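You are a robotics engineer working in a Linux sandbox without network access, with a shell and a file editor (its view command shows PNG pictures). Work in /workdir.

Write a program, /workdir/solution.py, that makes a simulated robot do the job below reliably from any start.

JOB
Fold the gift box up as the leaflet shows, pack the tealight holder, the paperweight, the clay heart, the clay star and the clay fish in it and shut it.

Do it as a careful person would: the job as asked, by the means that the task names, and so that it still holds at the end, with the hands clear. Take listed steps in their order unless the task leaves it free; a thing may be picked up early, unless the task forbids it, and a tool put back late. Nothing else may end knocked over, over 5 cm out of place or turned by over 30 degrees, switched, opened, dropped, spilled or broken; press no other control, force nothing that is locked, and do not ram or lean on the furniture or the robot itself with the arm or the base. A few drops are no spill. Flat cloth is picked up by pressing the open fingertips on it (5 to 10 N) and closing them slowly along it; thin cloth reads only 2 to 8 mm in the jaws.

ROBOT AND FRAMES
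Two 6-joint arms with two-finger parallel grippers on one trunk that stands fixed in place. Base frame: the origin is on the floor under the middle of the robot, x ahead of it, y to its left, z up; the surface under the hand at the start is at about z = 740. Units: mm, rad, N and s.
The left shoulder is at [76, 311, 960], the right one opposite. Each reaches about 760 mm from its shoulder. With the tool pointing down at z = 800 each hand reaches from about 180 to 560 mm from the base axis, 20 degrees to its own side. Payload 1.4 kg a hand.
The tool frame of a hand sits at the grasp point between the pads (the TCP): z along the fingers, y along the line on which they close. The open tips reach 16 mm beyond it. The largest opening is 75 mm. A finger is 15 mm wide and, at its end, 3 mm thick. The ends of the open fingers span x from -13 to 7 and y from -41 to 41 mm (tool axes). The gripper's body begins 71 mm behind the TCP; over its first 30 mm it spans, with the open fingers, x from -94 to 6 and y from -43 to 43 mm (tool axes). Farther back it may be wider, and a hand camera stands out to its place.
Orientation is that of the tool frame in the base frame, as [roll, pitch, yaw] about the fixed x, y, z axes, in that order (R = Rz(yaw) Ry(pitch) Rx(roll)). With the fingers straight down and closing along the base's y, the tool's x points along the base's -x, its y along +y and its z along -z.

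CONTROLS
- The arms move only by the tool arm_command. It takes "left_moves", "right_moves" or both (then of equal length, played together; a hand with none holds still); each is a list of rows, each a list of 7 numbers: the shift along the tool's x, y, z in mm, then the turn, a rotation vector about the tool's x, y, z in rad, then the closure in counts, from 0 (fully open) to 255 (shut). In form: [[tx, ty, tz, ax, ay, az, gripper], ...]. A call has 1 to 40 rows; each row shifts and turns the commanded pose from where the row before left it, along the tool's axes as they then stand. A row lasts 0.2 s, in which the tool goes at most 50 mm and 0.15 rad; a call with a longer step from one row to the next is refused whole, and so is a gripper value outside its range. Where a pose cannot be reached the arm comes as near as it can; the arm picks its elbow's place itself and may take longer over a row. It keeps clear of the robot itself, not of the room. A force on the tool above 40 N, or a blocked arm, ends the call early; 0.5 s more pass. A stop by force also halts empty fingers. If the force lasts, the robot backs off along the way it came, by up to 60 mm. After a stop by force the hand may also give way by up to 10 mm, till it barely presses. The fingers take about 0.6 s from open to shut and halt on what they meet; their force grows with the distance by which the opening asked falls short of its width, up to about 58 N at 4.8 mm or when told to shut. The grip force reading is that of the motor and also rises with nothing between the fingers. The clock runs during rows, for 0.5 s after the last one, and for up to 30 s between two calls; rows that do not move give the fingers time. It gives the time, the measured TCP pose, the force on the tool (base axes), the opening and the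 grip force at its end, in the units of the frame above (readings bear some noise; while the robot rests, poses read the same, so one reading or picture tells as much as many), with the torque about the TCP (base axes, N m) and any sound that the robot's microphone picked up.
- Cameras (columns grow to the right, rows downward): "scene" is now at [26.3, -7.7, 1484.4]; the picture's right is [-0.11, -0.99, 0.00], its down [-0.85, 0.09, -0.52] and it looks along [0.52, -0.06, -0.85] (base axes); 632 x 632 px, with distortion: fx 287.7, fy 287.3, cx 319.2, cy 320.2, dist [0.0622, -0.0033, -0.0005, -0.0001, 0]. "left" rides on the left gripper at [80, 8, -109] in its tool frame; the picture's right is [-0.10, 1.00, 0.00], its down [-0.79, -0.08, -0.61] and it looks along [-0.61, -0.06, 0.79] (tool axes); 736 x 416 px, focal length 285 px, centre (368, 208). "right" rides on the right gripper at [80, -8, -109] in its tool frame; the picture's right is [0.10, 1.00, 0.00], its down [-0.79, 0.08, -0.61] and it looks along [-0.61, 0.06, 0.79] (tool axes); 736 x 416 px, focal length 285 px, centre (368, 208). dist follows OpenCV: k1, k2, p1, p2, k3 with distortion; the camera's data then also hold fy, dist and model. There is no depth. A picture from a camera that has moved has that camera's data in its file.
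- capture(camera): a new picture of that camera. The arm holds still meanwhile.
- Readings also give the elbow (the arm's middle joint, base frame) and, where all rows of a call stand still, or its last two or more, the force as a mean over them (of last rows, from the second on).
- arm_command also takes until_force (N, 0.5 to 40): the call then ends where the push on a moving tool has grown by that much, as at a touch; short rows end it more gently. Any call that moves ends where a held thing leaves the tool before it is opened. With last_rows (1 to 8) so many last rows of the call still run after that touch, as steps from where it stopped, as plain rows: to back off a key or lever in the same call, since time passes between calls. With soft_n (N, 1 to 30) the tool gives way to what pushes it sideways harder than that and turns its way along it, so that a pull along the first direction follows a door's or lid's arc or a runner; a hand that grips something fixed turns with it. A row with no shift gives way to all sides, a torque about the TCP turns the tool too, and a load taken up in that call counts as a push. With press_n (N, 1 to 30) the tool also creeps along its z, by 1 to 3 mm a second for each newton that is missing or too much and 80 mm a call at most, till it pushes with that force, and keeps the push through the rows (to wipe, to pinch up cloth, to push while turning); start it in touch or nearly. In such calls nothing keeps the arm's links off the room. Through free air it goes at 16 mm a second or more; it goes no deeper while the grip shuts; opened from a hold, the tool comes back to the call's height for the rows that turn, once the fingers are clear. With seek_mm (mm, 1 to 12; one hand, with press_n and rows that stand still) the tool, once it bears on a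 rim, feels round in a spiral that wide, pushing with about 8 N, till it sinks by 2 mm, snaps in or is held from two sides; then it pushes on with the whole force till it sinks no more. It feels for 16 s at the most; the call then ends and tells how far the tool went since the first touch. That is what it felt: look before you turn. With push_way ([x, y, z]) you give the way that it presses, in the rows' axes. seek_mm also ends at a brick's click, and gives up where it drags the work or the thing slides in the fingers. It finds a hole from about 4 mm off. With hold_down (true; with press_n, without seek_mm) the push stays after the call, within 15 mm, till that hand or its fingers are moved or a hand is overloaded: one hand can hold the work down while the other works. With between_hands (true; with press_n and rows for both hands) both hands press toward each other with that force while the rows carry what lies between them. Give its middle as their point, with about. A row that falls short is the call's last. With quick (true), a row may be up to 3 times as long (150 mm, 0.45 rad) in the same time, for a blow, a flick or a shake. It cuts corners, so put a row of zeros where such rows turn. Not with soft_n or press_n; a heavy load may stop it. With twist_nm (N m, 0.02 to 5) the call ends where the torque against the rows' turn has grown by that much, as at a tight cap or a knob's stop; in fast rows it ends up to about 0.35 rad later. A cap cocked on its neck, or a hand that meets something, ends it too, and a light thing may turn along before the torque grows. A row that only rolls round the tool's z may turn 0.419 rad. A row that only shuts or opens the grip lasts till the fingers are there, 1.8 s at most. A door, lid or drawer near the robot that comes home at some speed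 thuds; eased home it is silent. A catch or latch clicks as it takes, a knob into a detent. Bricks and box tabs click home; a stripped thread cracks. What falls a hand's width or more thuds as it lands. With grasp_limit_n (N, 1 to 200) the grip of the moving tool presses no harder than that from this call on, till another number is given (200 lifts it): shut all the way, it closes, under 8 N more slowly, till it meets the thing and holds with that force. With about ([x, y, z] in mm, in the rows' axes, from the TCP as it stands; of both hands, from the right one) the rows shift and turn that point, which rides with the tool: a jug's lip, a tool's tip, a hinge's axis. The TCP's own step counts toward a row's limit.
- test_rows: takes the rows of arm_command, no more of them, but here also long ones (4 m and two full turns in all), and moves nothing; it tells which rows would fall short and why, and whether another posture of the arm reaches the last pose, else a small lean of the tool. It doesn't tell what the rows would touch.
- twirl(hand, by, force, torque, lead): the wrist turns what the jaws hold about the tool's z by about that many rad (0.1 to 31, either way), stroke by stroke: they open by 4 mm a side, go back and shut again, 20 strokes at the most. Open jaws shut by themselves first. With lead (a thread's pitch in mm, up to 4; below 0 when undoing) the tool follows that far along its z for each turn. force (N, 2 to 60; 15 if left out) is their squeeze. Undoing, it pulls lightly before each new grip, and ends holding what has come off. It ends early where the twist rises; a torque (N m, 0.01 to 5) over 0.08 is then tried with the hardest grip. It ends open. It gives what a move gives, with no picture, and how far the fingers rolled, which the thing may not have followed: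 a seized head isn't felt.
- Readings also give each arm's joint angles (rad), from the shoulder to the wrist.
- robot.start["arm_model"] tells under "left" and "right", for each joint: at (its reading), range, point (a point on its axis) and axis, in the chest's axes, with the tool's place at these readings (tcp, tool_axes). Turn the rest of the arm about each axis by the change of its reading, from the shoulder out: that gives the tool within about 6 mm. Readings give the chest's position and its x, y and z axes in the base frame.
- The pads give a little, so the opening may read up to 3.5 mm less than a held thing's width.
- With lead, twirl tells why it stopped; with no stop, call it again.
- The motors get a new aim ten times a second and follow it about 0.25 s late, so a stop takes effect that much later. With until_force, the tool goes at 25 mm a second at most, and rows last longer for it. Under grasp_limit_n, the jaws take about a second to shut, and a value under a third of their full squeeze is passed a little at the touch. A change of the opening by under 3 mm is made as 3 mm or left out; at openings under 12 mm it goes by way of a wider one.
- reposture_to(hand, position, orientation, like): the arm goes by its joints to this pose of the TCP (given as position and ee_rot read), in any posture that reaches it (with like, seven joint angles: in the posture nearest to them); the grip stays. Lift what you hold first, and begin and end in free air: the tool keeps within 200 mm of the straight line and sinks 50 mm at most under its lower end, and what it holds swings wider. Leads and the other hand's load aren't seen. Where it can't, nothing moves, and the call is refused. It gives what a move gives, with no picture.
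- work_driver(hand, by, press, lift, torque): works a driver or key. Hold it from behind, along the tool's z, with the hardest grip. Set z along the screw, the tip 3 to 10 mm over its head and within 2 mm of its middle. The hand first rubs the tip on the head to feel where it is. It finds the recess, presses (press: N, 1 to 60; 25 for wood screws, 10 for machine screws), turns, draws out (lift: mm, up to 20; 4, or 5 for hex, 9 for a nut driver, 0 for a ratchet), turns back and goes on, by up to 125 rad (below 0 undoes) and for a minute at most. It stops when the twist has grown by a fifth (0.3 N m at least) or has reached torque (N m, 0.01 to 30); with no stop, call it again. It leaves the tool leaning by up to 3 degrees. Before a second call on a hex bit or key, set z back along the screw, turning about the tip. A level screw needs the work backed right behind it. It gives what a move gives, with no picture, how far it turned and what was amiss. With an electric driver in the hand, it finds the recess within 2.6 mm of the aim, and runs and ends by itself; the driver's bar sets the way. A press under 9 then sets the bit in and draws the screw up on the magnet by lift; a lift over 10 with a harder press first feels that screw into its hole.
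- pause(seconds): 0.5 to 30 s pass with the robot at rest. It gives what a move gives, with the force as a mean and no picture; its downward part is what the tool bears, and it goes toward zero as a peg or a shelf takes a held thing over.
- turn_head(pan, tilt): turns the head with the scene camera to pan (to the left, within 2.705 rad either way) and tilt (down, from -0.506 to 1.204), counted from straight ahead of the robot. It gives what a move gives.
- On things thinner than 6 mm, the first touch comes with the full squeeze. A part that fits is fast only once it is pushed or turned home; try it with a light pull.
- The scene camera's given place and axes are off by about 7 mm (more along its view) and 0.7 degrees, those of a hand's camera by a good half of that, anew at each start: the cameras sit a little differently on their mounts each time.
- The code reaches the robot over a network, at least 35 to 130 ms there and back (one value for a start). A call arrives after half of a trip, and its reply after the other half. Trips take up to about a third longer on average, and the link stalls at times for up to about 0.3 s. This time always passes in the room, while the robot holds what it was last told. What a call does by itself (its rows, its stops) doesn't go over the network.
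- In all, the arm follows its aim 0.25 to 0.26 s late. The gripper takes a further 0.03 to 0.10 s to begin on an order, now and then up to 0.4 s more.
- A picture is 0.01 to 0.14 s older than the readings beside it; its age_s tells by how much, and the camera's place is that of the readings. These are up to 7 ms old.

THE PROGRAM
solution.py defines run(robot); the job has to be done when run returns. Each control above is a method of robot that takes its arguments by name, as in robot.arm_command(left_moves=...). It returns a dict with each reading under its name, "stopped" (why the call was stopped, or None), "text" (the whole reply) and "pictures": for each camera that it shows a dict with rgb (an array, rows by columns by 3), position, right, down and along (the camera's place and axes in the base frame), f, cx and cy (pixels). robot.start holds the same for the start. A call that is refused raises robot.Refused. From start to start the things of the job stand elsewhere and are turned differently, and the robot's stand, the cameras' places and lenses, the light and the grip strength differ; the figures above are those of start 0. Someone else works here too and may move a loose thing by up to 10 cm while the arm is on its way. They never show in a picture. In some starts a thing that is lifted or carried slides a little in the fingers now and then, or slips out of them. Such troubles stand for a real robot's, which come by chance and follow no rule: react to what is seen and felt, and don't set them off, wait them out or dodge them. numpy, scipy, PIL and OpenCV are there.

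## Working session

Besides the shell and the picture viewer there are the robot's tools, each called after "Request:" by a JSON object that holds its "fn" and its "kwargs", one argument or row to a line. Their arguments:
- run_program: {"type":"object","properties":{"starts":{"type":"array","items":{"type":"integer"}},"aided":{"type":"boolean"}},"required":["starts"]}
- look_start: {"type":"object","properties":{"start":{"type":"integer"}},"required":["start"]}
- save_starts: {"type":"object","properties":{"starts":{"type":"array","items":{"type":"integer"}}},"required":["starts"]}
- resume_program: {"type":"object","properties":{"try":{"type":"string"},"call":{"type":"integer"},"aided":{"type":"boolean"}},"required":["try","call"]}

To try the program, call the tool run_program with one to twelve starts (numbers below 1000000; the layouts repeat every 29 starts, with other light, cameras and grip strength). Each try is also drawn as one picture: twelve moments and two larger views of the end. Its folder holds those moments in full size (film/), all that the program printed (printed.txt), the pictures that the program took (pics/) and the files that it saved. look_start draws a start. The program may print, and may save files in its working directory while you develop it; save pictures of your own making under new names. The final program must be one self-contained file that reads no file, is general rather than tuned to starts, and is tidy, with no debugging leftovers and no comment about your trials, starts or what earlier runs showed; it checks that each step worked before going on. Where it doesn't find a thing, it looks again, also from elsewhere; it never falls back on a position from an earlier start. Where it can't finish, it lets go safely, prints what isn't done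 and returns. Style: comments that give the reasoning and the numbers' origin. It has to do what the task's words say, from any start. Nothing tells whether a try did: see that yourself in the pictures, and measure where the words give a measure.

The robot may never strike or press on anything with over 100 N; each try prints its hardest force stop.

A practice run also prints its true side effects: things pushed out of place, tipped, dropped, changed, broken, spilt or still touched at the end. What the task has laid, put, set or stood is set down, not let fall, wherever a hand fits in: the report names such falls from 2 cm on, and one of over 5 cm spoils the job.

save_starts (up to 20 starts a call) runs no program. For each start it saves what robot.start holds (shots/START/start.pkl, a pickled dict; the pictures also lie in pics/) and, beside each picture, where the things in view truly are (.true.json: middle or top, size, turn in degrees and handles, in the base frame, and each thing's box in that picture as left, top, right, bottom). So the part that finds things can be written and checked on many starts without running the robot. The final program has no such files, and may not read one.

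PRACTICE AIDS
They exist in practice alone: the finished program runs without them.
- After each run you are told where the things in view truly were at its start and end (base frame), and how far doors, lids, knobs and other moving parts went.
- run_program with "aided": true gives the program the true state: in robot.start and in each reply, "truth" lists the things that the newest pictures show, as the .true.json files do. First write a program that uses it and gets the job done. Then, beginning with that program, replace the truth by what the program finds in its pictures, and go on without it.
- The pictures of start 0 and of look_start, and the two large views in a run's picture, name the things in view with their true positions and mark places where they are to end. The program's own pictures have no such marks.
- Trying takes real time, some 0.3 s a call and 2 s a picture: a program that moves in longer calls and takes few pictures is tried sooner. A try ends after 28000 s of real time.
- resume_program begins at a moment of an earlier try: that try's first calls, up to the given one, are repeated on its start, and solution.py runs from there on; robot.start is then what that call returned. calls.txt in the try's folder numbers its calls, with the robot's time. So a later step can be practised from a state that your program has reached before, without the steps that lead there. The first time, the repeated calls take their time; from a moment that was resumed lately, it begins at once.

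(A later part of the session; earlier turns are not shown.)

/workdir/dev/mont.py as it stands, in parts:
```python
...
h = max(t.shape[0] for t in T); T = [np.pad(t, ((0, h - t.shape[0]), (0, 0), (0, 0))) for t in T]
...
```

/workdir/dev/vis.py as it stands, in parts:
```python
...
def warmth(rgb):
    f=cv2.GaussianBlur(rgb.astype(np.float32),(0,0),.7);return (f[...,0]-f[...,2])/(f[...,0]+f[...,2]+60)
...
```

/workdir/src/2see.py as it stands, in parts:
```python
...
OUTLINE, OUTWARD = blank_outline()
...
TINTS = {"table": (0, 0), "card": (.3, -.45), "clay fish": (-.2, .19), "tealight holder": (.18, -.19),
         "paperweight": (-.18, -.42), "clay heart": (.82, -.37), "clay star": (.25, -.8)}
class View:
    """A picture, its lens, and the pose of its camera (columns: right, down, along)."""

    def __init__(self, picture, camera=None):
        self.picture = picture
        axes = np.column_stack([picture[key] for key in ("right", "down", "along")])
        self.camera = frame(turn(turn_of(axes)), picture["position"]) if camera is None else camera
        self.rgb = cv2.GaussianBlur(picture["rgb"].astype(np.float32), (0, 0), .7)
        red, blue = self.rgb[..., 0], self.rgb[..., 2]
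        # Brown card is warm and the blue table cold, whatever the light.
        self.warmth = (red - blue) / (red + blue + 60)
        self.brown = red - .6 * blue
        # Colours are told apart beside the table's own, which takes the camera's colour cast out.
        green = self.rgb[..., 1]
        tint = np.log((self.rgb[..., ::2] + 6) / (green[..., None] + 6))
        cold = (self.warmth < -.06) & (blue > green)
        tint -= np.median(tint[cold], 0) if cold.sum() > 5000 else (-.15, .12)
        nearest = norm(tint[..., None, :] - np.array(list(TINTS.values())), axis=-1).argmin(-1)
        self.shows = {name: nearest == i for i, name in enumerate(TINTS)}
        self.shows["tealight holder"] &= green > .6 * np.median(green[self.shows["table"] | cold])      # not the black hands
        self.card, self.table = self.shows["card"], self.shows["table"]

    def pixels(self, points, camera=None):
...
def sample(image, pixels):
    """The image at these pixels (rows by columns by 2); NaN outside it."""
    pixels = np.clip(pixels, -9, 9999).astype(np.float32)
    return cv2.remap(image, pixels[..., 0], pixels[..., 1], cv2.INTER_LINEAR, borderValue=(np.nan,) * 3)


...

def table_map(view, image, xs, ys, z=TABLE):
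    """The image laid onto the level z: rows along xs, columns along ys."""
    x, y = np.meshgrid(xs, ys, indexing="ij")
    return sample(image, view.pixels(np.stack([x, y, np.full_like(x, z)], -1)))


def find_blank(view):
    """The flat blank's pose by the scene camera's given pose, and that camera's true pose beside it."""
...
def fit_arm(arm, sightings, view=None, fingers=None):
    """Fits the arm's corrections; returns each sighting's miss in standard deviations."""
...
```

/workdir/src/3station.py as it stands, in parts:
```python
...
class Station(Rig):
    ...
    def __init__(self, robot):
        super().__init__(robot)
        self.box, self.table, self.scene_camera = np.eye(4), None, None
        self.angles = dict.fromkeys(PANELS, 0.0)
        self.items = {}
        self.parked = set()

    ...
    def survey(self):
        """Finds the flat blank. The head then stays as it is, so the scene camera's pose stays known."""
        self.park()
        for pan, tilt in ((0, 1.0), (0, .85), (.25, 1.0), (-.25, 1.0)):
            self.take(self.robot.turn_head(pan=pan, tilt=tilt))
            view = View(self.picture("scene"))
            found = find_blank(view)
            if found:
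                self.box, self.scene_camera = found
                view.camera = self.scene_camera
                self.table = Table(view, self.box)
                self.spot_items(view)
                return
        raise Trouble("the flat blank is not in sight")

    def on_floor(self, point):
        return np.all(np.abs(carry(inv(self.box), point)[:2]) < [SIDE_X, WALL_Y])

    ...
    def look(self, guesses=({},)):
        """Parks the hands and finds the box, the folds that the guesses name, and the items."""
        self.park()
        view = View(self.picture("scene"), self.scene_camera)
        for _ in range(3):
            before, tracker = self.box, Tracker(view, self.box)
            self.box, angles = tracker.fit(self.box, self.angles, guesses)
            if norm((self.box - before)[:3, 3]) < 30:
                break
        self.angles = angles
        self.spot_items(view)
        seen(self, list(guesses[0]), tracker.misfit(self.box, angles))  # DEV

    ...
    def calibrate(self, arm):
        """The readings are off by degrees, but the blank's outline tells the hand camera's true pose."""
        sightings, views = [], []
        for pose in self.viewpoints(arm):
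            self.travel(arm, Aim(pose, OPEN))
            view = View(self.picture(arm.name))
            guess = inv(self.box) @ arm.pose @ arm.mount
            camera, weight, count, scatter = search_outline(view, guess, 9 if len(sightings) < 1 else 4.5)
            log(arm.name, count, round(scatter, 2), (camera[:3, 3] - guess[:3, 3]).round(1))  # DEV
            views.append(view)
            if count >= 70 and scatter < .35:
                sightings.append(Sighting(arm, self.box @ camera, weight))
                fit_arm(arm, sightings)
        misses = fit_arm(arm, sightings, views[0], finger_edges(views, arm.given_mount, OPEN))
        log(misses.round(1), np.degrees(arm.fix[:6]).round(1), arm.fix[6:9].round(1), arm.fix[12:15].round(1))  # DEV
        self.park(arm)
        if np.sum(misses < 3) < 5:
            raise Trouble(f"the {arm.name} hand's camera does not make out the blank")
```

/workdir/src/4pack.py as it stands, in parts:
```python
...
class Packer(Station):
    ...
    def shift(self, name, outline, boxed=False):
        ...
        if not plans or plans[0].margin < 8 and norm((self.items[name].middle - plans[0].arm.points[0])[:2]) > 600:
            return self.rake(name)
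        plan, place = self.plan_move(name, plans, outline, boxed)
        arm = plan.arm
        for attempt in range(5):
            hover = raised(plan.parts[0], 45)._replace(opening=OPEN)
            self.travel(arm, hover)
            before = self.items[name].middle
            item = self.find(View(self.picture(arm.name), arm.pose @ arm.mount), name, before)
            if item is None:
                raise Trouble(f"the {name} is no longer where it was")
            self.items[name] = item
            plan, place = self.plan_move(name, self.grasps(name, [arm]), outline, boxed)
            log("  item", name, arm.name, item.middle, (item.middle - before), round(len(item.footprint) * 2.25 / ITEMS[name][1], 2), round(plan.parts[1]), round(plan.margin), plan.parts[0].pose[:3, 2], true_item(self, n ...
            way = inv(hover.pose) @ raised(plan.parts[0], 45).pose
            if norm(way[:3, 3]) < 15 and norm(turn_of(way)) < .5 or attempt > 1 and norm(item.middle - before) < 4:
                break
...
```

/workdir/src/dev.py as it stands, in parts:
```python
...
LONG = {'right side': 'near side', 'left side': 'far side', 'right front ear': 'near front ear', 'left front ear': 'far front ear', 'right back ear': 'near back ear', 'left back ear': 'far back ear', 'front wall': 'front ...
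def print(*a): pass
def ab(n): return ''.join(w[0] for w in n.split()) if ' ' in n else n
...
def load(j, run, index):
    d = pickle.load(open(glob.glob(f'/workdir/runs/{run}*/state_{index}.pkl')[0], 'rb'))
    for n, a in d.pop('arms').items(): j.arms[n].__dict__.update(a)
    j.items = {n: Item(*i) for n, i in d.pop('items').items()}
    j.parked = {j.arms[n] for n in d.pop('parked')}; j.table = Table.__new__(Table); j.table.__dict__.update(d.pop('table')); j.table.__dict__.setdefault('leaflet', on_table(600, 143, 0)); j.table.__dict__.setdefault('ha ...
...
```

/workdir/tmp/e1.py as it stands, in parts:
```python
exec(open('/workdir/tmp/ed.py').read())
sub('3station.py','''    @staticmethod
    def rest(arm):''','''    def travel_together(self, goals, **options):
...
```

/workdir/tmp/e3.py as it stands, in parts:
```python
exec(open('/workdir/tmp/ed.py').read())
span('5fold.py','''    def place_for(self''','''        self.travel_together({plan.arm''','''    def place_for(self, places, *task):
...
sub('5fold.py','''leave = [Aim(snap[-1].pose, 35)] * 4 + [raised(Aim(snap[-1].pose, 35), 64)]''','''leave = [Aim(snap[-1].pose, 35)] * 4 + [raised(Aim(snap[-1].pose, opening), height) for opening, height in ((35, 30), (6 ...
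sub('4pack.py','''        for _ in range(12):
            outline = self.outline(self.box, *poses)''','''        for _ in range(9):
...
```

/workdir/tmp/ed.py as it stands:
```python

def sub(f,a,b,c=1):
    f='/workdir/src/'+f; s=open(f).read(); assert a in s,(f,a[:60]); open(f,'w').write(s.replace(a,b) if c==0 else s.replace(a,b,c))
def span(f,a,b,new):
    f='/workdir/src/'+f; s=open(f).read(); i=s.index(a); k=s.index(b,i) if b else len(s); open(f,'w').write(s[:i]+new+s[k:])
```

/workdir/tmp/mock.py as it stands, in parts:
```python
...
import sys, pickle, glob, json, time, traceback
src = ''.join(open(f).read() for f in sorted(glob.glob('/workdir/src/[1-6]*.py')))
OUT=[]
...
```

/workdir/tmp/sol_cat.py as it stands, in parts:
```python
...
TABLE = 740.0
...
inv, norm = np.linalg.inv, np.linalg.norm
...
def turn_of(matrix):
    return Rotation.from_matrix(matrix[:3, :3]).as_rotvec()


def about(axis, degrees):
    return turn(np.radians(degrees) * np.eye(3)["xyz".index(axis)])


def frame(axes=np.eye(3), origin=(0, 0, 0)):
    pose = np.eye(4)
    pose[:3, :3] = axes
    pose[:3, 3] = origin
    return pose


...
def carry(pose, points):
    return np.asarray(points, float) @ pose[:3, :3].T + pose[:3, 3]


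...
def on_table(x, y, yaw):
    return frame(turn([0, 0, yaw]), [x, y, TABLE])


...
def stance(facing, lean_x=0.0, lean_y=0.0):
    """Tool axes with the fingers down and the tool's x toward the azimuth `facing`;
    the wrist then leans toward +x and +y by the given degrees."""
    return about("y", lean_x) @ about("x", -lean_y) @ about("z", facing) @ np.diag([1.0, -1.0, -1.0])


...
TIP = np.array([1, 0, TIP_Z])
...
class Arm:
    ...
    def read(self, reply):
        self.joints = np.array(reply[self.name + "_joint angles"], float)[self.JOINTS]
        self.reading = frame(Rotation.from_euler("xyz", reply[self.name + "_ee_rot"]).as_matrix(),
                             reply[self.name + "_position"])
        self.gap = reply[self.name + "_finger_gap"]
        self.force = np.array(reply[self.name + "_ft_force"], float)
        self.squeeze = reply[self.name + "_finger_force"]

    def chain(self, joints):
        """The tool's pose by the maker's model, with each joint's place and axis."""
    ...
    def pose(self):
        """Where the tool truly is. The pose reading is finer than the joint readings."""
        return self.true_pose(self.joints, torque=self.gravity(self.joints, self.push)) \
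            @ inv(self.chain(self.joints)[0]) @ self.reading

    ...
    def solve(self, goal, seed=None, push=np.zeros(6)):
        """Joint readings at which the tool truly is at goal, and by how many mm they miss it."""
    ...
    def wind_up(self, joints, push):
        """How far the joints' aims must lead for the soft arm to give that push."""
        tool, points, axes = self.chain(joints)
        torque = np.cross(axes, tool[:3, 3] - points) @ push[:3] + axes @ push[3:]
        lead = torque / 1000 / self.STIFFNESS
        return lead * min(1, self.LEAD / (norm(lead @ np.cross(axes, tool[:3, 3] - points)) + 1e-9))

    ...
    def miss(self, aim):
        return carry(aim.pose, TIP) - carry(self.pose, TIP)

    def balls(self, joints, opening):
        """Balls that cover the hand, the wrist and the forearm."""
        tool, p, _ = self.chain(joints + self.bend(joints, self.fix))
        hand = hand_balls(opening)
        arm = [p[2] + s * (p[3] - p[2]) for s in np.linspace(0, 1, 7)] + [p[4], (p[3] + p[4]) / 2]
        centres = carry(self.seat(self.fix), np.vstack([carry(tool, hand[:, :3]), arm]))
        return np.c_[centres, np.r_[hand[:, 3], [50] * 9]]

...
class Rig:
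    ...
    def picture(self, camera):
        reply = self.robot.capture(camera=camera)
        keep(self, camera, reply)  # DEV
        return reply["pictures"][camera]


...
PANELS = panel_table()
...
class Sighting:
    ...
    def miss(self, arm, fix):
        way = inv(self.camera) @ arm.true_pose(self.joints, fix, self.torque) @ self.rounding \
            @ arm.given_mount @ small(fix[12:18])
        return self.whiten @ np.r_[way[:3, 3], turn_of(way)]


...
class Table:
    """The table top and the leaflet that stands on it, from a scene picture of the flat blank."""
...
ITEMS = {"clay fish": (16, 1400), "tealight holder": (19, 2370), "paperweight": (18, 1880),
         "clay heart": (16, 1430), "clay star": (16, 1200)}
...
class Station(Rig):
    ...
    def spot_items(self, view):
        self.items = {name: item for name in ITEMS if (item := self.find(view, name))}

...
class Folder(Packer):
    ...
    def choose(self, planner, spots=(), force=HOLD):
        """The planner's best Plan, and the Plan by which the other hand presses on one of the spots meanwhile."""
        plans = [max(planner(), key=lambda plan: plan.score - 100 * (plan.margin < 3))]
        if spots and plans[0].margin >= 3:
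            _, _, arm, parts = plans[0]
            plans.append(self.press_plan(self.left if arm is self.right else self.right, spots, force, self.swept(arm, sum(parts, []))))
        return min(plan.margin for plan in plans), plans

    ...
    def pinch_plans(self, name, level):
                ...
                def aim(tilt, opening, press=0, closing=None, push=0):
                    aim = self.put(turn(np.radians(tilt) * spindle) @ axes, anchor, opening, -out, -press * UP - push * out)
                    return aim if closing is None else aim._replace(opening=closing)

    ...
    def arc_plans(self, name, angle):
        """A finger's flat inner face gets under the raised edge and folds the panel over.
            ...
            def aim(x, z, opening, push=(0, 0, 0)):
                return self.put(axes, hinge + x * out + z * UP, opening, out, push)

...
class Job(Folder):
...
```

```bash
cd /workdir && sed -n '/^== 12/,$p' runs/070_start14/out.txt | sed -n '8,32p;40,66p' | cut -c1-130; echo; sed -n '/^== 12/,/^== 14/p' runs/070_start15/out.txt | grep -v "steer" | cut -c1-150
```

```text
    tipped r miss [-5.5  1.2 -1.3]  gap 39.2 8.5 fw=25.1 
 look 895 box [396.1  13.5] 1.3 err [-0.3 -0.6] -0.7 fit 0.003 
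  plan right 35.7 20.0 [-0.1  0.5 -0.9] (14, array([ -17.2, -205.3,    3.4]))
    hold l miss [ 1.4  3.8 -3.8] x [-0.6 -0.6 12.5] gap 0.0 40.3 fw=7.8 
    steer r miss [-2.9  1.9  0.8] x [0. 0. 0.] gap 63.6 3.1 fw=35.0 
    steer r miss [-5.   1.8 -0.4] x [-0.3 -0.   0.3] gap 51.2 2.5 fw=45.3 
    steer r miss [-5.8  1.9 -3.3] x [-0.7 -0.   0.4] gap 38.6 2.8 fw=58.2 
    steer r miss [-2.7  1.8 -5.1] x [-1.1 -0.  -0.1] gap 38.6 2.5 fw=62.9 
    steer r miss [ 4.9  1.3 -2.4] x [-1.2 -0.  -1.1] gap 34.0 2.2 fw=86.8 
    steer r miss [8.1 1.9 1.6] x [-0.7 -0.  -1.8] gap 34.0 2.4 fw=107.1 
    steer r miss [9.9 1.8 2.2] x [-0.  -0.  -1.7] gap 34.0 2.1 fw=111.1 
    steer r miss [9.8 1.8 2.2] x [ 0.7 -0.  -1.4] gap 33.8 1.6 
    steer r miss [5.6 1.5 1.4] x [ 1.5 -0.  -1.1] gap 33.8 0.9 fw=114.7 
    steer r miss [7.5 1.4 3.2] x [ 2. -0. -1.] gap 33.8 1.5 fw=132.5 
    steer r miss [7.4 1.4 3.1] x [ 2.5 -0.  -0.4] gap 33.8 1.3 
    steer r miss [6.1 1.6 3.8] x [ 3.  -0.   0.1] gap 33.8 1.0 fw=130.8 
    steer r miss [-3.8  1.6  3.6] x [ 3.4 -0.   0.8] gap 33.8 1.2 fw=126.1 
    steer r miss [-11.4   1.2   0.6] x [ 3.  -0.   1.8] gap 33.8 1.2 fw=118.2 
    steer r miss [-16.3   0.9  -1.7] x [ 2.  -0.   2.4] gap 33.8 1.4 fw=111.1 
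    steer r miss [-16.2   1.   -1.7] x [ 0.6 -0.   2.6] gap 34.0 1.9 
    steer r miss [-15.4   0.9  -1.3] x [-0.7 -0.   2.9] gap 34.0 2.8 fw=113.7 
    dwelt r miss [-15.4   0.9  -1.4]  gap 34.0 2.8 err [3.7 0.4] 0.3
 look 941 box [391.7  12.3] 1.0 err [-0.7 -0.8] 0.0 fit 0.005 fw=70(71.3) 
  plan right 37.8 20.0 [-0.1  0.5 -0.9] (13, array([ -17.2, -205.3,    3.4]))
  !! 953.3 stopped in row 12 (left hand): the arm was blocked (hand on something outside); the commanded pose is now the measured 
    hold l miss [ 1.1  2.9 -3.5] x [-0.4 -1.9 12.9] gap 0.0 40.5 fw=71.2 
    steer r miss [12.2  2.1  8.7] x [0. 0. 0.] gap 35.4 2.2 fw=101.0 
    steer r miss [13.1  1.2  2.6] x [0.8 0.  1.6] gap 35.2 1.1 
    steer r miss [13.1  1.2  0.8] x [ 1.9 -0.   1.9] gap 35.2 0.8 
    steer r miss [5.2 1.7 1.9] x [ 3.  -0.   1.8] gap 35.2 1.3 
    steer r miss [1.5 1.2 2.1] x [ 3.  -0.   1.9] gap 35.2 0.9 fw=103.7 
    steer r miss [-0.3  1.2  1.1] x [ 2.8 -0.   2.1] gap 35.2 2.4 fw=113.1 
    steer r miss [1.1 1.5 1.7] x [ 2.6 -0.   2.3] gap 35.2 2.0 fw=129.2 
    steer r miss [-1.8  1.   1.1] x [ 2.5 -0.   2.5] gap 35.2 1.1 fw=136.8 
    steer r miss [-8.6  0.9  0.2] x [ 2.2 -0.   2.7] gap 35.2 1.0 
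    steer r miss [-10.2   0.7  -2.7] x [ 1.5 -0.   3.1] gap 35.2 0.8 
    dwelt r miss [-10.1   0.7  -2.5]  gap 35.2 1.2 err [-0.7 -0. ] 0.1
 look 1050 box [391.5  11.6] 0.6 err [-0.9 -0.4] -0.4 fit 0.006 fw=80(81.3) 
  plan right 38.6 20.0 [-0.1  0.5 -0.9] (10, array([ -47.9, -214.5,    5.1]))
   misfit 0.024
    hold l miss [ 1.2  1.4 -1.2] x [-3.   4.1 15.9] gap 0.0 39.8 fw=81.3 
    steer r miss [3.  2.  4.1] x [0. 0. 0.] gap 34.8 2.5 fw=86.5 
    steer r miss [-2.5  2.2  3.1] x [ 0.1 -0.   0.8] gap 34.8 3.2 
    steer r miss [-6.2  2.4  3.4] x [-0.2 -0.   1.6] gap 34.8 3.7 
    steer r miss [-4.7  2.4  1.7] x [-0.8 -0.   2.6] gap 34.8 3.1 
    steer r miss [-7.   3.   1.8] x [-1.3 -0.   3.1] gap 34.8 3.5 
    steer r miss [-5.5  3.   1.2] x [-1.6 -0.   3.1] gap 34.8 4.1 
    steer r miss [-8.9  3.4  3.1] x [-1.8 -0.   3. ] gap 34.8 3.4 
    steer r miss [-12.6   3.8   3.3] x [-1.9 -0.   3. ] gap 34.8 4.5 
    steer r miss [-14.7   3.8   3.7] x [-2.  -0.   2.8] gap 34.8 3.9 
    dwelt r miss [-14.3   3.9   5.1]  gap 34.8 4.0 err [ 6.1 -0.4] 1.6 tilt 3
 look 1110 box [384.5  11.5] -1.1 err [-1.  -0.6] -0.1 fit 0.015 fw=79(81.3) 

== 12 fold the far wing up (call 369, 973 s, real 1377, near 23)
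  plan right 39.1 19.0 [-0.1  0.  -1. ]
    nip r miss [-5.2  7.7 -2.5]  gap 33.7 0.1 
TROUBLE the edge of the far wing slipped out of the pinch
 look 1002 box [385.1   7.2] -3.1 err [-0.8 -0.8] 0.9 fit 0.000 
  plan right 37.6 19.0 [-0.1  0.  -1. ]
    nip r miss [-6.7 -1.1 -2. ]  gap 40.9 13.8 
    tipped r miss [-4.3 -3.9 -0.9]  gap 39.8 8.7 fw=24.0 
 look 1041 box [386.8   6.7] -2.8 err [-0.1 -1.4] 0.2 fit 0.000 
  plan right 48.2 20.0 [-0.   0.5 -0.9] (30, array([ -48. , -214.7,    4.8]))
    hold l miss [-1.9  0.3 -7.3] x [ 0.2 -0.1 21.8] gap 0.0 37.0 fw=8.0 
    dwelt r miss [1.7 1.3 1.8]  gap 33.8 0.4 err [-0.1 -1.4] 0.2
 look 1090 box [386.3   6.4] -3.0 err [-0.6 -1.6] 0.0 fit 0.000 fw=97(96.7) 
== 13 fold the near wing up (call 418, 1090 s, real 1555, near 29)
  plan right 2.0 5.1 [ 0.1 -0.3 -1. ]
    slid r miss [-2.2  0.7 -0.8] x [7.  1.7 0. ] gap 0.0 38.9 inner=97.6 top=81.6 fw=96.6 
    slid l miss [-3.6 -0.6 -2.4] x [-1.2  1.   0. ] gap 0.0 37.6 
 look 1116 box [389.6   8.1] -0.3 err [-0.3 -1. ] 0.7 fit 0.000 
  plan right 15.7 10.9 [ 0.1 -0.3 -1. ]
    nip r miss [-0.1 -1.7 -0.2]  gap 47.5 13.3 
    tipped r miss [-2.   0.4 -1.4]  gap 45.6 11.7 nw=29.1 
 look 1152 box [390.    7.8] -0.2 err [ 0.1 -1.2] 0.8 fit 0.000 
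  plan right 20.5 20.0 [ 0.1  0.5 -0.9] (14, array([  40.3, -210. ,    4.1]))
    hold l miss [-2.6 -2.3 -8.8] x [-3.4  3.3 18.1] gap 0.0 36.4 nw=11.5 
    dwelt r miss [10.6  3.   6. ]  gap 34.3 1.2 err [-26.9   2.8] 0.8
 look 1204 box [413.2   5.4] -1.1 err [ 0.3 -0.6] 0.9 fit 0.000 nw=50(49.9) 
  plan right 23.8 20.0 [ 0.1  0.5 -0.9] (8, array([  25.3, -210. ,    4.1]))
    hold l miss [-10.2   8.8 -24.2] x [-5.   7.5 19.8] gap 0.0 37.2 nw=49.9 
    dwelt r miss [4.3 0.6 0.5]  gap 34.6 2.4 err [-1.7  2.4] -0.1
 look 1255 box [414.4   2.7] -0.1 err [-0.5 -1.4] 0.9 fit 0.000 nw=85(88.0) 
== 14 fold the flap up (call 494, 1255 s, real 1808, near 9)
```

```bash
cd /workdir && sed -n '59,68p' runs/070_start5/calls.txt; sed -n '/^== 5/,/^== 6/p' runs/070_start22/out.txt | grep -v steer | cut -c1-170; grep -n "" runs/070_start22/calls.txt | sed -n '70,92p' | cut -d: -f2 | tr '\n' ';'; echo; cat runs/070_start5/printed.txt | tail; ls runs/070_start5
```

```text
59 139.8 s arm_command
60 139.9 s capture
61 146.6 s arm_command
62 146.6 s capture
63 150.1 s arm_command
64 151.7 s arm_command
65 153.5 s arm_command
66 159.2 s arm_command
67 160.0 s reposture_to
68 160.8 s reposture_to
== 5 fold the near side up (call 70, 152 s, real 181, near 312)
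  plan right 9.7 2.1 [ 0.1 -0.3 -1. ]
  !! 163.8 stopped in row 3 (right hand): the force on the tool passed its limit at 40 N (the readings are from after the stop); the commanded pose is now the measured on
TROUBLE stopped in row 3 (right hand): the force on the tool passed its limit at 40 N (the readings are from after the stop); the commanded pose is now the measured one
 look 173 box [361.5   9.1] 0.9 err [0.  0.2] -0.1 fit 0.000 
  plan left 8.0 -1.0 [ 0.1  0.4 -0.9]
    nip l miss [ 5.9  1.1 -1.8]  gap 54.1 9.6 
    tipped l miss [ 2.7  0.4 -1.1]  gap 52.8 11.2 ns=25.7 
 look 212 box [359.5  10. ] 1.4 err [2.  0.1] 0.4 fit 0.000 
  plan left 22.4 20.0 [ 0.1 -0.4 -0.9] (30, array([ 24.8, -40. ,   2.7]))
    hold r miss [-2.   0.4 -1.8] x [-1.6 -0.2 21.4] gap 0.0 45.0 ns=9.2 
    dwelt l miss [ 0.2 -2.5  0.5]  gap 34.1 2.5 ns=139.3 nfe=-9.7 nbe=-9.7 err [-9.  -0.9] 2.4
 look 266 box [367.8  11.3] -0.4 err [0.3 0.5] 0.6 fit 0.000 ns=80() 
== 6 fold the far side up (call 113, 266 s, real 315, near 31)
70 152.0 s capture;71 158.5 s arm_command;72 158.7 s capture;73 162.2 s arm_command;74 163.8 s arm_command;75 165.6 s arm_command;76 171.1 s arm_command;77 171.9 s reposture_to;78 172.8 s reposture_to;79 172.9 s capture;80 179.8 s arm_command;81 179.9 s capture;82 183.5 s arm_command;83 190.5 s arm_command;84 195.8 s arm_command;85 200.4 s pause;86 202.9 s arm_command;87 204.5 s arm_command;88 205.9 s arm_command;89 211.6 s arm_command;90 211.7 s capture;91 220.3 s arm_command;92 220.5 s capture;
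calls.txt
film
film.png
log.pkl
out.txt
pics
printed.txt
solution.py
state_0.pkl
state_1.pkl
state_2.pkl
state_3.pkl
state_4.pkl
state_5.pkl
state_6.pkl
```

```bash
cd /workdir && cat > tmp/off.py <<'EOF'
"""helpers: a Job rebuilt offline from a state file"""
import pickle, glob, sys
src = ''.join(open(f).read() for f in sorted(glob.glob('/workdir/src/[1-6]*.py'))) + open('/workdir/src/dev.py').read().replace('def print(*a): pass','')
exec(compile(src,'sol','exec'))
def log(*a): print(*a)
class R0:
    class Refused(Exception): pass
    def __init__(s): s.start=pickle.load(open(sorted(glob.glob('/workdir/shots/*/start.pkl'))[0],'rb')); s.n=0
def job(run,index):
    j=Job(R0()); load(j,run,index); return j
def lead(arm,aim):
    q=arm.solve(aim.pose,None,aim.push)[0]; w=arm.wind_up(q,aim.push); a,b=arm.chain(q)[0],arm.chain(q+w)[0]
    L=arm.LEAD; arm.LEAD=1e9; full=arm.wind_up(q,aim.push); arm.LEAD=L
    return f"dist {norm(a[:3,3]-b[:3,3]):.0f} ang {norm(turn_of(inv(a)@b)):.2f} scale {norm(w)/(norm(full)+1e-9):.2f} lead {np.round(w*100)} q {np.round(q*10)}"
EOF
cat > tmp/t1.py <<'EOF'
exec(open('/workdir/tmp/off.py').read())
for run,idx,name in (('070_start20',6,'far side'),('070_start5',6,'far side'),('070_start5',5,'near side'),('070_start14',12,'far wing')):
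    j=job(run,idx); m,(p,)=j.choose(lambda:j.pinch_plans(name,-4)); print(run,name,p.arm.name)
    for a in (p.parts[0][-1],p.parts[2][5],p.parts[2][14],p.parts[2][-1]): print('  ',lead(p.arm,a))
j=job('070_start14',12); j.angles['far wing']=8
m,(p,h)=j.choose(lambda:j.arc_plans('far wing',158),[(-x,-210) for x in (20,35,50)]); print(lead(h.arm,h.parts))
EOF
python tmp/t1.py
```

```text
070_start20 far side right
   dist 110 ang 0.21 scale 1.00 lead [ 0. 16.  8. -4. 10. -4.] q [ 5. 12.  8. 10. 12. -9.]
   dist 109 ang 0.29 scale 0.79 lead [ 2. 13.  8.  7.  3. -1.] q [ 5. 12.  8. 10. 12. -9.]
   dist 108 ang 0.32 scale 0.62 lead [ 1. 10.  7. 14. -2.  1.] q [ 5.  9. 13.  5. 14. -9.]
   dist 108 ang 0.33 scale 0.52 lead [ 1.  9.  6. 17. -4.  3.] q [ 6.  8. 16.  2. 15. -9.]
070_start5 far side left
   dist 105 ang 0.19 scale 1.00 lead [ 0. 15.  7. -5.  9. -4.] q [  5.  12.   9.   9.  12. -11.]
   dist 108 ang 0.29 scale 0.81 lead [ 1. 13.  8.  8.  3. -0.] q [  5.  11.  10.   9.  12. -11.]
   dist 108 ang 0.32 scale 0.62 lead [ 1. 10.  7. 15. -1.  2.] q [  5.   9.  14.   5.  13. -11.]
   dist 108 ang 0.33 scale 0.51 lead [ 1.  8.  6. 18. -3.  3.] q [  5.   8.  17.   1.  14. -11.]
070_start5 near side left
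   dist 73 ang 0.24 scale 1.00 lead [  0.  10.   3. -24. -21.  -2.] q [11.  9. 16.  9. 18. -5.]
   dist 73 ang 0.22 scale 1.00 lead [ -2.   9.   2. -30. -11.  -4.] q [11.  9. 16.  9. 18. -5.]
   dist 87 ang 0.26 scale 1.00 lead [ -2.   9.   2. -36.  -5.  -6.] q [10. 10. 14. 11. 16. -6.]
   dist 105 ang 0.33 scale 0.99 lead [ -2.   9.   1. -43.   0.  -8.] q [ 9. 11. 12. 13. 15. -7.]
070_start14 far wing right
   dist 80 ang 0.09 scale 1.00 lead [  0.  13.   6. -15.  -8.  -1.] q [  2.  11.  11.  11.  15. -13.]
   dist 103 ang 0.26 scale 1.00 lead [  0.  15.   8.  -0. -11.   1.] q [  2.  11.  11.  10.  15. -13.]
   dist 108 ang 0.33 scale 0.79 lead [  0.  12.   8.  12. -10.   3.] q [  3.   8.  16.   6.  16. -13.]
   dist 109 ang 0.34 scale 0.63 lead [ 0.  9.  7. 17. -9.  4.] q [  3.   7.  19.   2.  16. -13.]
dist 109 ang 0.31 scale 0.57 lead [ 0.  9.  5. 16. -2. -3.] q [10. 10. 13.  3. 19. 20.]
```

```bash
cd /workdir && cat > tmp/t1.py <<'EOF'
exec(open('/workdir/tmp/off.py').read())
for run,idx,name,box in (('070_start14',12,'far wing',(396.1,13.5,1.3)),('070_start15',12,'far wing',(386.8,6.7,-2.8)),('070_start15',13,'near wing',(390,7.8,-.2)),('070_start5',5,'near side',(383.1,17.3,-1.1))):
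    j=job(run,idx); j.angles[name]=8; j.box=on_table(box[0],box[1],np.radians(box[2])); inward=-PANELS[name].out[0]
    sp=[(inward*x,-210) for x in (20,35,50)] if 'wing' in name else [(inward * x, y) for x in (25, 40, 60) for y in (-20, -40)]
    m,(p,h)=j.choose(lambda:j.arc_plans(name,158 if 'wing' in name else 150),sp); print(run,name,round(h.margin),lead(h.arm,h.parts), h.parts.pose[:3,0],h.parts.pose[:3,2])
    def both(arm,a):
        q=arm.solve(a.pose,None,a.push)[0]; return arm.balls(q,a.opening),arm.balls(q+arm.wind_up(q,a.push),a.opening)
    H=both(h.arm,h.parts)
    for a in p.parts[1][2::2]+p.parts[1][-1:]:
        P=both(p.arm,a); out=[]
        for A,B in zip(H,P):
            d=cdist(A[:,:3],B[:,:3])-A[:,3:]-B[:,3]; i,k=np.unravel_index(d.argmin(),d.shape); out.append((round(d.min()),int(i),int(k)))
        print('   ',out)
EOF
python tmp/t1.py; python - <<'EOF'
import pickle
L=pickle.load(open('/workdir/runs/070_start14/log.pkl','rb')); print([(i,round(l[2]['time'])) for i,l in enumerate(L)][-16:])
EOF
ls runs/070_start14/film; cat dev/mont.py
```

```text
070_start14 far wing 14 dist 109 ang 0.31 scale 0.57 lead [ 0.  9.  5. 16. -2. -3.] q [10. 10. 13.  4. 19. 20.] [-0.5 -0.9 -0.1] [ 0.5 -0.2 -0.9]
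    [(52, 16, 7), (52, 38, 7)]
    [(45, 16, 7), (39, 38, 7)]
    [(35, 18, 7), (23, 38, 7)]
    [(24, 18, 7), (18, 38, 7)]
    [(19, 18, 7), (21, 38, 7)]
070_start15 far wing 30 dist 110 ang 0.27 scale 0.94 lead [  0.  13.   7.   5. -13.   3.] q [11. 13.  8.  8. 19. -1.] [-0.3  0.9 -0.4] [ 0.5 -0.2 -0.9]
    [(61, 17, 5), (64, 38, 3)]
    [(49, 17, 5), (48, 38, 3)]
    [(38, 17, 5), (31, 17, 0)]
    [(30, 17, 5), (26, 17, 0)]
    [(29, 17, 5), (31, 17, 1)]
070_start15 near wing 14 dist 110 ang 0.28 scale 0.68 lead [ 0. 10.  6. 11. 10. -3.] q [ 8. 14.  7.  6. 13.  8.] [-1.   0.  -0.3] [ 0.2 -0.5 -0.8]
    [(37, 30, 15), (39, 39, 15)]
    [(40, 30, 7), (35, 39, 15)]
    [(33, 30, 7), (30, 39, 15)]
    [(24, 20, 12), (29, 39, 15)]
    [(21, 20, 12), (32, 38, 15)]
070_start5 near side 30 dist 81 ang 0.18 scale 1.00 lead [  0.  11.   5. -10.  17.  -4.] q [ 5. 12. 10. 10. 11.  1.] [-0.9 -0.5  0.1] [-0.3  0.3 -0.9]
    [(55, 30, 7), (48, 35, 7)]
    [(50, 30, 7), (41, 35, 7)]
    [(45, 30, 7), (44, 35, 17)]
    [(38, 21, 4), (42, 35, 38)]
    [(38, 21, 4), (42, 35, 38)]
00_0s.png
01_108s.png
02_190s.png
03_367s.png
04_527s.png
05_615s.png
06_726s.png
07_824s.png
08_895s.png
09_969s.png
10_1007s.png
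11_1110s.png
"""mont.py RUN cols scale idx.. [crop x0,y0,x1,y1]: montage of logged pictures -> tmp/m.png ; no idx lists them"""
import sys, pickle, glob, cv2, numpy as np
L = pickle.load(open(glob.glob(f'/workdir/runs/{sys.argv[1]}*/log.pkl')[0], 'rb'))
if len(sys.argv) == 2:
    print(' '.join(f"{i}:{c[0]}{d.get('t', '')}" for i, (c, d, r) in enumerate(L))); sys.exit()
cols, sc = int(sys.argv[2]), float(sys.argv[3]); crop = [a for a in sys.argv[4:] if ',' in a]
T = []
for i in [int(a) for a in sys.argv[4:] if ',' not in a]:
    c, d, r = L[i]; im = r['pictures'][c]['rgb']
    if c == 'scene': x0, y0, x1, y1 = map(int, crop[0].split(',')) if crop else (190, 190, 490, 410); im = im[y0:y1, x0:x1]
    im = cv2.resize(im, None, fx=sc * 300 / im.shape[1], fy=sc * 300 / im.shape[1], interpolation=cv2.INTER_CUBIC).copy()
    cv2.putText(im, str(i), (4, 16), 0, .6, (255, 255, 0), 2); T.append(im)
h = max(t.shape[0] for t in T); T = [np.pad(t, ((0, h - t.shape[0]), (0, 0), (0, 0))) for t in T]
while len(T) % cols: T.append(T[0] * 0)
cv2.imwrite('/workdir/tmp/m.png', np.vstack([np.hstack(T[i:i + cols]) for i in range(0, len(T), cols)])[..., ::-1])Traceback (most recent call last):
  File "<stdin>", line 2, in <module>
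KeyError: 'time'
```

```bash
cd /workdir && sed -n '/^== 3/,$p' runs/070_start4/out.txt | head -14 | cut -c1-170; python dev/mont.py 070_start4; python dev/mont.py 070_start4 2 2 21 22 150,130,520,440; sed -n '/^== 15/,$p' runs/070_start15/out.txt | cut -c1-170
```

```text
== 3 look at the blank (call 46, 108 s, real 119, near 308)
 look 108 box [468.1 114.6] 24.2 err [0. 0.] 1.2 fit 0.083 no: fish,older,eight
== 4 slide the blank into reach (call 47, 108 s, real 121, near 999)
TROUBLE the right hand has no room to slide the box
 look 112 box [565.8 218. ] 2.2 err [ 97.7 103.3] -20.8 fit 0.570 no: fish,older,eight
TROUBLE the right hand has no room to slide the box
 look 116 box [469.5 115.1] 24.0 err [1.4 0.5] 1.0 fit 0.225 no: fish,older,eight
TROUBLE the right hand has no room to slide the box
 look 121 box [468.4 115.2] 24.3 err [0.3 0.5] 1.3 fit 0.087 no: fish,older,eight
== 5 fold the near side up (call 56, 121 s, real 143, near 999)
  plan left 27.4 20.0 [ 0.1  0.  -1. ]
   misfit 0.755
TROUBLE the box is no longer where it was
 look 135 box [468.4 115.1] 24.4 err [0.3 0.5] 1.4 fit 0.102 no: fish,older,eight
0:s 1:l 2:l 3:l 4:l 5:l 6:l 7:l 8:l 9:l 10:l 11:r 12:r 13:r 14:r 15:r 16:r 17:r 18:r 19:r 20:r 21:s 22:s 23:s 24:s 25:s 26:s 27:s 28:s 29:s 30:s 31:s 32:s 33:s 34:s 35:s 36:s 37:s
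== 15 pack the clay fish (call 521, 1330 s, real 1928, near 41)
  rake clay fish [763.5 227.1 740. ] 11.465663854568 [ 0.9 -0.1 -0.5]
    hover l miss [ -6.4  -0.6 -10.7]  gap 0.0 36.6 flap=48.9 
    raked l miss [ 6.4  0.9 14.6]  gap 0.0 37.1 
 look 1350 box [414.8   0.7] -0.0 err [-0.1 -1.4] 1.0 fit 0.000 
  rake clay fish [763.7 227.6 740. ] 11.315494195745465 [ 0.9 -0.1 -0.5]
    hover l miss [ -4.   -1.4 -10.4]  gap 0.0 36.7 
    raked l miss [ 5.5  1.2 13.8]  gap 0.0 37.5 
 look 1371 box [414.7   0.7] -0.0 err [-0.1 -1.3] 1.0 fit 0.000 
  rake clay fish [763.6 227.2 740. ] 11.342881838631982 [ 0.9 -0.1 -0.5]
    raked l miss [ 3.8  1.9 13.6]  gap 0.0 36.9 
 look 1391 box [414.7   0.7] -0.0 err [-0.2 -1.3] 1.0 fit 0.000 
  rake clay fish [764.  227.6 740. ] 11.10414554603419 [ 0.9 -0.1 -0.5]
    hover l miss [-2.8  0.5 -5.7]  gap 0.0 36.7 
    raked l miss [ 4.1  1.  14. ]  gap 0.0 36.7 
 look 1412 box [414.7   0.7] -0.0 err [-0.1 -1.3] 1.0 fit 0.000 
  rake clay fish [764.  227.6 740. ] 11.10414554603419 [ 0.9 -0.1 -0.5]
    hover l miss [-3.5  1.1 -7.2]  gap 0.0 37.0 
    raked l miss [ 3.   1.3 14.1]  gap 0.0 36.7 
 look 1433 box [414.7   0.7] -0.0 err [-0.2 -1.3] 1.0 fit 0.000 
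  rake clay fish [766.3 226.6 740. ] 9.004740417019603 [ 0.9 -0.1 -0.5]
    hover l miss [ -4.1   1.3 -10. ]  gap 0.0 36.7 
  !! 1446.8 stopped in row 21 (left hand): the arm was blocked (hand on something outside); the commanded pose is now the measured one []
TROUBLE stopped in row 21 (left hand): the arm was blocked (hand on something outside); the commanded pose is now the measured one
 look 1456 box [414.7   0.6] -0.0 err [-0.2 -1.4] 1.0 fit 0.000 
== FAILED Trouble('the clay fish is not in the box')
```

View /workdir/tmp/m.png

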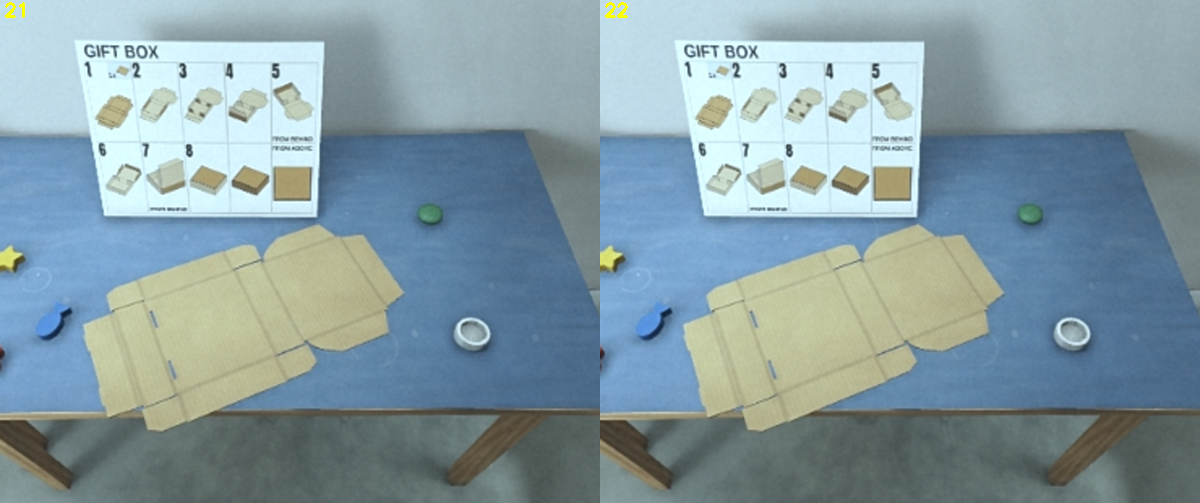

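```bash
cd /workdir && cat > tmp/t1.py <<'EOF'
exec(open('/workdir/tmp/off.py').read())
LAY=pickle.load(open('/workdir/tmp/layouts2.pkl','rb')); j=Job(R0()); a=j.left
print(a.points, a.limits.T.round(2), a.at)
rows=[]
for k,L in LAY.items():
    for n,p in L['items'].items():
        s=np.sign(p[1]); d=norm([p[0]-a.points[0][0],p[1]-s*a.points[0][1]])
        rows.append((round(d),k,n,round(p[0]),round(p[1]),round((p[2]-np.degrees(np.arctan2(p[1]-s*300,p[0]-60))+90)%180-90),round(L['edge'])))
for r in sorted(rows)[::-1][:16]: print(r)
for el in (.6,.42,.3,.2,.1,0):
  out=[]
  for roll,lean in ((0,48),(0,52),(30,57),(90,50),(90,60),(90,70),(115,60),(115,68)):
    a.limits[2,0]=el; a.fix=a.USUAL*0
    axes=about('y',-lean)@stance(180+roll); lo,hi=500,800
    for _ in range(9):
        m=(lo+hi)/2; q,miss=a.solve(frame(axes,np.array([a.points[0][0]+m,a.points[0][1],TABLE+7])-axes@TIP),np.array([0,1.2,.8,.5,1.57,0]))
        lo,hi=(m,hi) if miss<.3 else (lo,m)
    out.append(round(lo))
  print(el,out)
EOF
python tmp/t1.py
```

```text
[[  60.   300.   919.1]
 [  76.4  311.4  960. ]
 [ 166.1  373.7 1200.4]
 [ 373.1  517.7 1192.1]
 [ 405.9  540.5 1118.4]
 [ 373.6  518.4 1082.8]] [[-2.6 -1.5  0.4 -1.5  0.  -2.1]
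 [ 3.   2.1  3.   1.5  3.1  2.1]] [-0.6  0.4  1.4  1.3  1.6 -0.6]
(711, 15, 'clay fish', 768, 234, 76, 279)
(701, 20, 'clay fish', 749, 169, 53, 284)
(690, 10, 'tealight holder', 750, -305, 3, 306)
(680, 19, 'clay star', 740, 274, 36, 296)
(670, 4, 'paperweight', 730, -304, -57, 322)
(658, 16, 'clay heart', 710, 403, 45, 276)
(642, 15, 'clay star', 701, 327, -53, 279)
(640, 14, 'paperweight', 696, -373, 44, 332)
(638, 9, 'clay star', 693, 218, 6, 272)
(637, 0, 'clay star', 642, 40, -44, 280)
(635, 10, 'clay star', 695, 285, -35, 306)
(634, 0, 'clay fish', 680, 167, -60, 280)
(631, 27, 'paperweight', 690, -273, -87, 338)
(597, 4, 'clay star', 625, 493, -38, 322)
(591, 21, 'tealight holder', 649, -250, 24, 230)
(584, 15, 'paperweight', 643, -338, 24, 279)
0.6 [687, 700, 719, 719, 740, 750, 746, 751]
0.42 [693, 707, 724, 725, 746, 756, 753, 758]
0.3 [695, 709, 726, 727, 748, 758, 755, 760]
0.2 [696, 709, 727, 728, 748, 759, 755, 761]
0.1 [696, 709, 727, 728, 748, 759, 755, 761]
0 [696, 709, 727, 728, 748, 759, 755, 761]
```

```bash
cd /workdir
cat > tmp/e.py <<'EOF'
exec(open('/workdir/tmp/ed.py').read())
# ---- colour cast
sub('2see.py','''    """A picture, its lens, and the pose of its camera (columns: right, down, along)."""

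    def __init__(self, picture, camera=None):''','''    """A picture, its lens, the pose of its camera (columns: right, down, along) and the table's tint in it."""

    def __init__(self, picture, camera=None, cast=(0, 0)):''')
span('2see.py','        tint = np.log((self.rgb','        self.card, self.table','''        self.tint = np.log((self.rgb[..., ::2] + 6) / (green[..., None] + 6))
        nearest = norm((self.tint - cast)[..., None, :] - np.array(list(TINTS.values())), axis=-1).argmin(-1)
        self.shows = {name: nearest == i for i, name in enumerate(TINTS)}
        # The black hands have the tint of the white holder.
        self.shows["tealight holder"] &= green > .6 * np.median(green[self.warmth <= max(-.06, self.warmth.min())])
''')
sub('2see.py','def table_map(','''def table_tints(view, camera):
    """The table's tints just outside the flat blank, for a camera pose in the box frame."""
    at = view.pixels(OUTLINE + 12 * OUTWARD, camera)[:, None]
    return sample(view.tint, at)[sample(view.warmth, at) < -.02]


def table_map(''')
sub('3station.py','self.items = {}\n','self.items, self.casts = {}, {}\n')
span('3station.py','''            view = View(self.picture("scene"))
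            found''','''                self.table = Table''','''            view = View(self.picture("scene"))
            found = find_blank(view)
            if found:
                self.box, self.scene_camera = found
                self.casts["scene"] = np.median(table_tints(view, inv(self.box) @ self.scene_camera), 0)
                view = View(view.picture, self.scene_camera, self.casts["scene"])
''')
sub('3station.py','    def on_floor(','''    def view(self, arm=None):
        """A new picture from a hand's camera, or from the scene camera."""
        name, camera = (arm.name, arm.pose @ arm.mount) if arm else ("scene", self.scene_camera)
        return View(self.picture(name), camera, self.casts[name])

    def on_floor(''')
sub('3station.py','View(self.picture("scene"), self.scene_camera)','self.view()',0)
sub('3station.py','sightings, views = [], []','sightings, views, tints = [], [], []')
sub('3station.py','''                fit_arm(arm, sightings)
''','''                tints.extend(table_tints(view, camera))
                fit_arm(arm, sightings)
''')
sub('3station.py','''does not make out the blank")
''','''does not make out the blank")
        self.casts[arm.name] = np.median(tints, 0)
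''')
sub('4pack.py','View(self.picture(arm.name), arm.pose @ arm.mount)','self.view(arm)',0)
EOF
python tmp/e.py; ls shots | tr '\n' ' '; ls shots/0 shots/0/pics; python - <<'EOF'
import json
d=json.load(open('/workdir/shots/4/pics/000_scene.true.json')); print(type(d)); print(str(d)[:900])
EOF
```

```text
0 1 10 11 12 13 14 15 16 17 18 19 2 20 21 22 23 24 25 26 27 28 3 4 5 6 7 8 9 shots/0:
pics
start.pkl

shots/0/pics:
000_left.json
000_left.png
000_left.true.json
000_right.json
000_right.png
000_right.true.json
000_scene.json
000_scene.png
000_scene.true.json
<class 'dict'>
{'time_s': 0.0, 'things': [{'name': 'gift box', 'centre': [480.0, 117.0, 741.0], 'size': [193.0, 173.0, 3.0], 'yaw': -157.0, 'tilt': 0, 'foot_top_z': [740.0, 743.0], 'box': [270, 257, 340, 329]}, {'name': 'tealight holder', 'centre': [457.0, -325.0, 749.0], 'size': [55.0, 55.0, 19.0], 'yaw': -98.0, 'tilt': 0, 'foot_top_z': [740.0, 759.0], 'box': [461, 305, 486, 326]}, {'name': 'gift box inside', 'top': [480.0, 116.0, 743.0], 'size': [166.0, 136.0], 'yaw': -157.0}, {'name': 'paperweight', 'centre': [730.0, -304.0, 749.0], 'size': [49.0, 49.0, 18.0], 'yaw': -57.0, 'tilt': 0, 'foot_top_z': [740.0, 758.0]}, {'name': 'clay heart', 'centre': [419.0, 468.0, 748.0], 'size': [51.0, 43.0, 16.0], 'yaw': -175.0, 'tilt': 0, 'foot_top_z': [740.0, 756.0], 'box': [167, 283, 186, 302]}, {'name': 'clay star', 'centre': [625.0, 493.0, 748.0], 'size': [52.0, 50.0, 16.0], 'yaw': -19.0, 'tilt': 0, 'foot_top_z
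```

Request:
{"fn": "save_starts", "kwargs": {
  "starts": [5001,5002,5003,5004,5005,5006,5007,5008,5009,5010,5011,5012,5013,5014,5015,5016,5017,5018,5019,5020]
}}

```text
shots/5001: start.pkl, pics/000_scene.true.json, pics/000_right.true.json, pics/000_left.true.json
shots/5002: start.pkl, pics/000_scene.true.json, pics/000_right.true.json, pics/000_left.true.json
shots/5003: start.pkl, pics/000_scene.true.json, pics/000_right.true.json, pics/000_left.true.json
shots/5004: start.pkl, pics/000_scene.true.json, pics/000_right.true.json, pics/000_left.true.json
shots/5005: start.pkl, pics/000_scene.true.json, pics/000_right.true.json, pics/000_left.true.json
shots/5006: start.pkl, pics/000_scene.true.json, pics/000_right.true.json, pics/000_left.true.json
shots/5007: start.pkl, pics/000_scene.true.json, pics/000_right.true.json, pics/000_left.true.json
shots/5008: start.pkl, pics/000_scene.true.json, pics/000_right.true.json, pics/000_left.true.json
shots/5009: start.pkl, pics/000_scene.true.json, pics/000_right.true.json, pics/000_left.true.json
shots/5010: start.pkl, pics/000_scene.true.json, pics/000_right.true.json, pics/000_left.true.json
shots/5011: start.pkl, pics/000_scene.true.json, pics/000_right.true.json, pics/000_left.true.json
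shots/5012: start.pkl, pics/000_scene.true.json, pics/000_right.true.json, pics/000_left.true.json
shots/5013: start.pkl, pics/000_scene.true.json, pics/000_right.true.json, pics/000_left.true.json
shots/5014: start.pkl, pics/000_scene.true.json, pics/000_right.true.json, pics/000_left.true.json
shots/5015: start.pkl, pics/000_scene.true.json, pics/000_right.true.json, pics/000_left.true.json
shots/5016: start.pkl, pics/000_scene.true.json, pics/000_right.true.json, pics/000_left.true.json
shots/5017: start.pkl, pics/000_scene.true.json, pics/000_right.true.json, pics/000_left.true.json
shots/5018: start.pkl, pics/000_scene.true.json, pics/000_right.true.json, pics/000_left.true.json
shots/5019: start.pkl, pics/000_scene.true.json, pics/000_right.true.json, pics/000_left.true.json
shots/5020: start.pkl, pics/000_scene.true.json, pics/000_right.true.json, pics/000_left.true.json
```

```bash
cd /workdir && cat > tmp/col.py <<'EOF'
exec(open('/workdir/tmp/off.py').read())
import json, os
T={n:[] for n in TINTS}; bad=[]
for d in sorted(glob.glob('/workdir/shots/*'),key=lambda d:int(d.split('/')[-1])):
    k=d.split('/')[-1]; st=pickle.load(open(d+'/start.pkl','rb')); tr={t['name']:t for t in json.load(open(d+'/pics/000_scene.true.json'))['things']}
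    v=View(st['pictures']['scene']); f=find_blank(v)
    if not f: print(k,'NO BLANK'); continue
    j=Job(R0()); j.box,cam=f; cast=np.median(table_tints(v,inv(j.box)@cam),0); v=View(v.picture,cam,cast); j.table=Table(v,j.box)
    off=j.box[:2,3]-tr['gift box']['centre'][:2]; j.spot_items(v); miss=[]
    at=v.pixels(carry(j.box,OUTLINE-12*OUTWARD))[:,None]; ok=sample(v.warmth,at)>.03; T['card'].append(np.median(sample(v.tint,at)[ok],0)-cast); T['table'].append(cast)
    for n in ITEMS:
        if n not in tr or 'box' not in tr[n]: continue
        c=np.array(tr[n]['centre'])+[*off,8]
        pts=np.array([c]) if n!='tealight holder' else c+23*np.array([(np.cos(a),np.sin(a),0) for a in np.arange(0,6.2,.5)])
        at=v.pixels(pts)[:,None]; g=sample(v.rgb,at)[...,1]
        if n in j.items:
            e=norm(j.items[n].middle[:2]-c[:2]); T[n].append(np.median(sample(v.tint,at)[:,0],0)-cast)
            if e>9: miss.append(f'{n[-5:]}:e{e:.0f}')
        else: miss.append(f'{n[-5:]}:none({np.round(100*(np.median(sample(v.tint,at)[:,0],0)-cast))},g{np.median(g):.0f})')
    if miss: print(k,miss)
for n,t in T.items(): t=np.array(t)*100; print(n,len(t),t.mean(0),t.std(0),t.min(0),t.max(0))
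EOF
python tmp/col.py
```

```text
1 [' fish:e18']
4 NO BLANK
9 ['eight:none([ -2. -31.],g72)']
10 NO BLANK
11 [' fish:none([ 16. -16.],g54)']
12 ['older:e9', 'heart:e16']
14 [' fish:e15', ' star:none([ 14. -16.],g39)']
17 ['older:e850']
18 ['older:none([ 15. -17.],g149)']
19 ['heart:none([ 82. -32.],g108)']
20 [' fish:none([-24.  22.],g118)']
23 ['older:e14']
25 [' fish:none([11. -5.],g48)']
26 ['heart:none([ 36. -17.],g63)']
27 ['older:none([ 15. -17.],g195)']
5001 [' fish:none([ 15. -14.],g55)']
5004 [' fish:none([ 18. -14.],g67)', 'heart:none([ 89. -40.],g96)']
5006 [' fish:none([ 16. -17.],g56)']
5008 [' fish:none([-14.  17.],g92)', 'heart:none([ 42. -20.],g76)']
5014 ['heart:none([ 17. -16.],g55)']
5015 [' fish:none([-1.  5.],g111)', 'heart:e13']
5016 ['heart:none([ 23. -17.],g64)']
5017 ['heart:none([ 12. -11.],g56)']
5020 [' fish:none([ 16. -16.],g74)']
table 47 [-14.1  12.5] [2.4 3.1] [-20.   7.] [-7.8 23.7]
card 47 [ 30.3 -44.1] [1.5 1.6] [ 25.9 -47.4] [ 32.4 -41.1]
clay fish 29 [-19.5  19.2] [3.4 1.9] [-24.9  15.9] [-14.1  22.5]
tealight holder 45 [ 15.3 -16.3] [0.9 1.4] [ 13.2 -18.9] [ 17.8 -12.2]
paperweight 43 [-19.4 -43.2] [1.6 1.1] [-21.9 -45.6] [-15.3 -40.4]
clay heart 39 [ 80.4 -34.2] [13.   4.6] [ 21.9 -39.8] [ 94.9 -15.6]
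clay star 41 [ 27.6 -91.5] [4.  7.5] [  15.4 -107.2] [ 34.5 -57.5]
```

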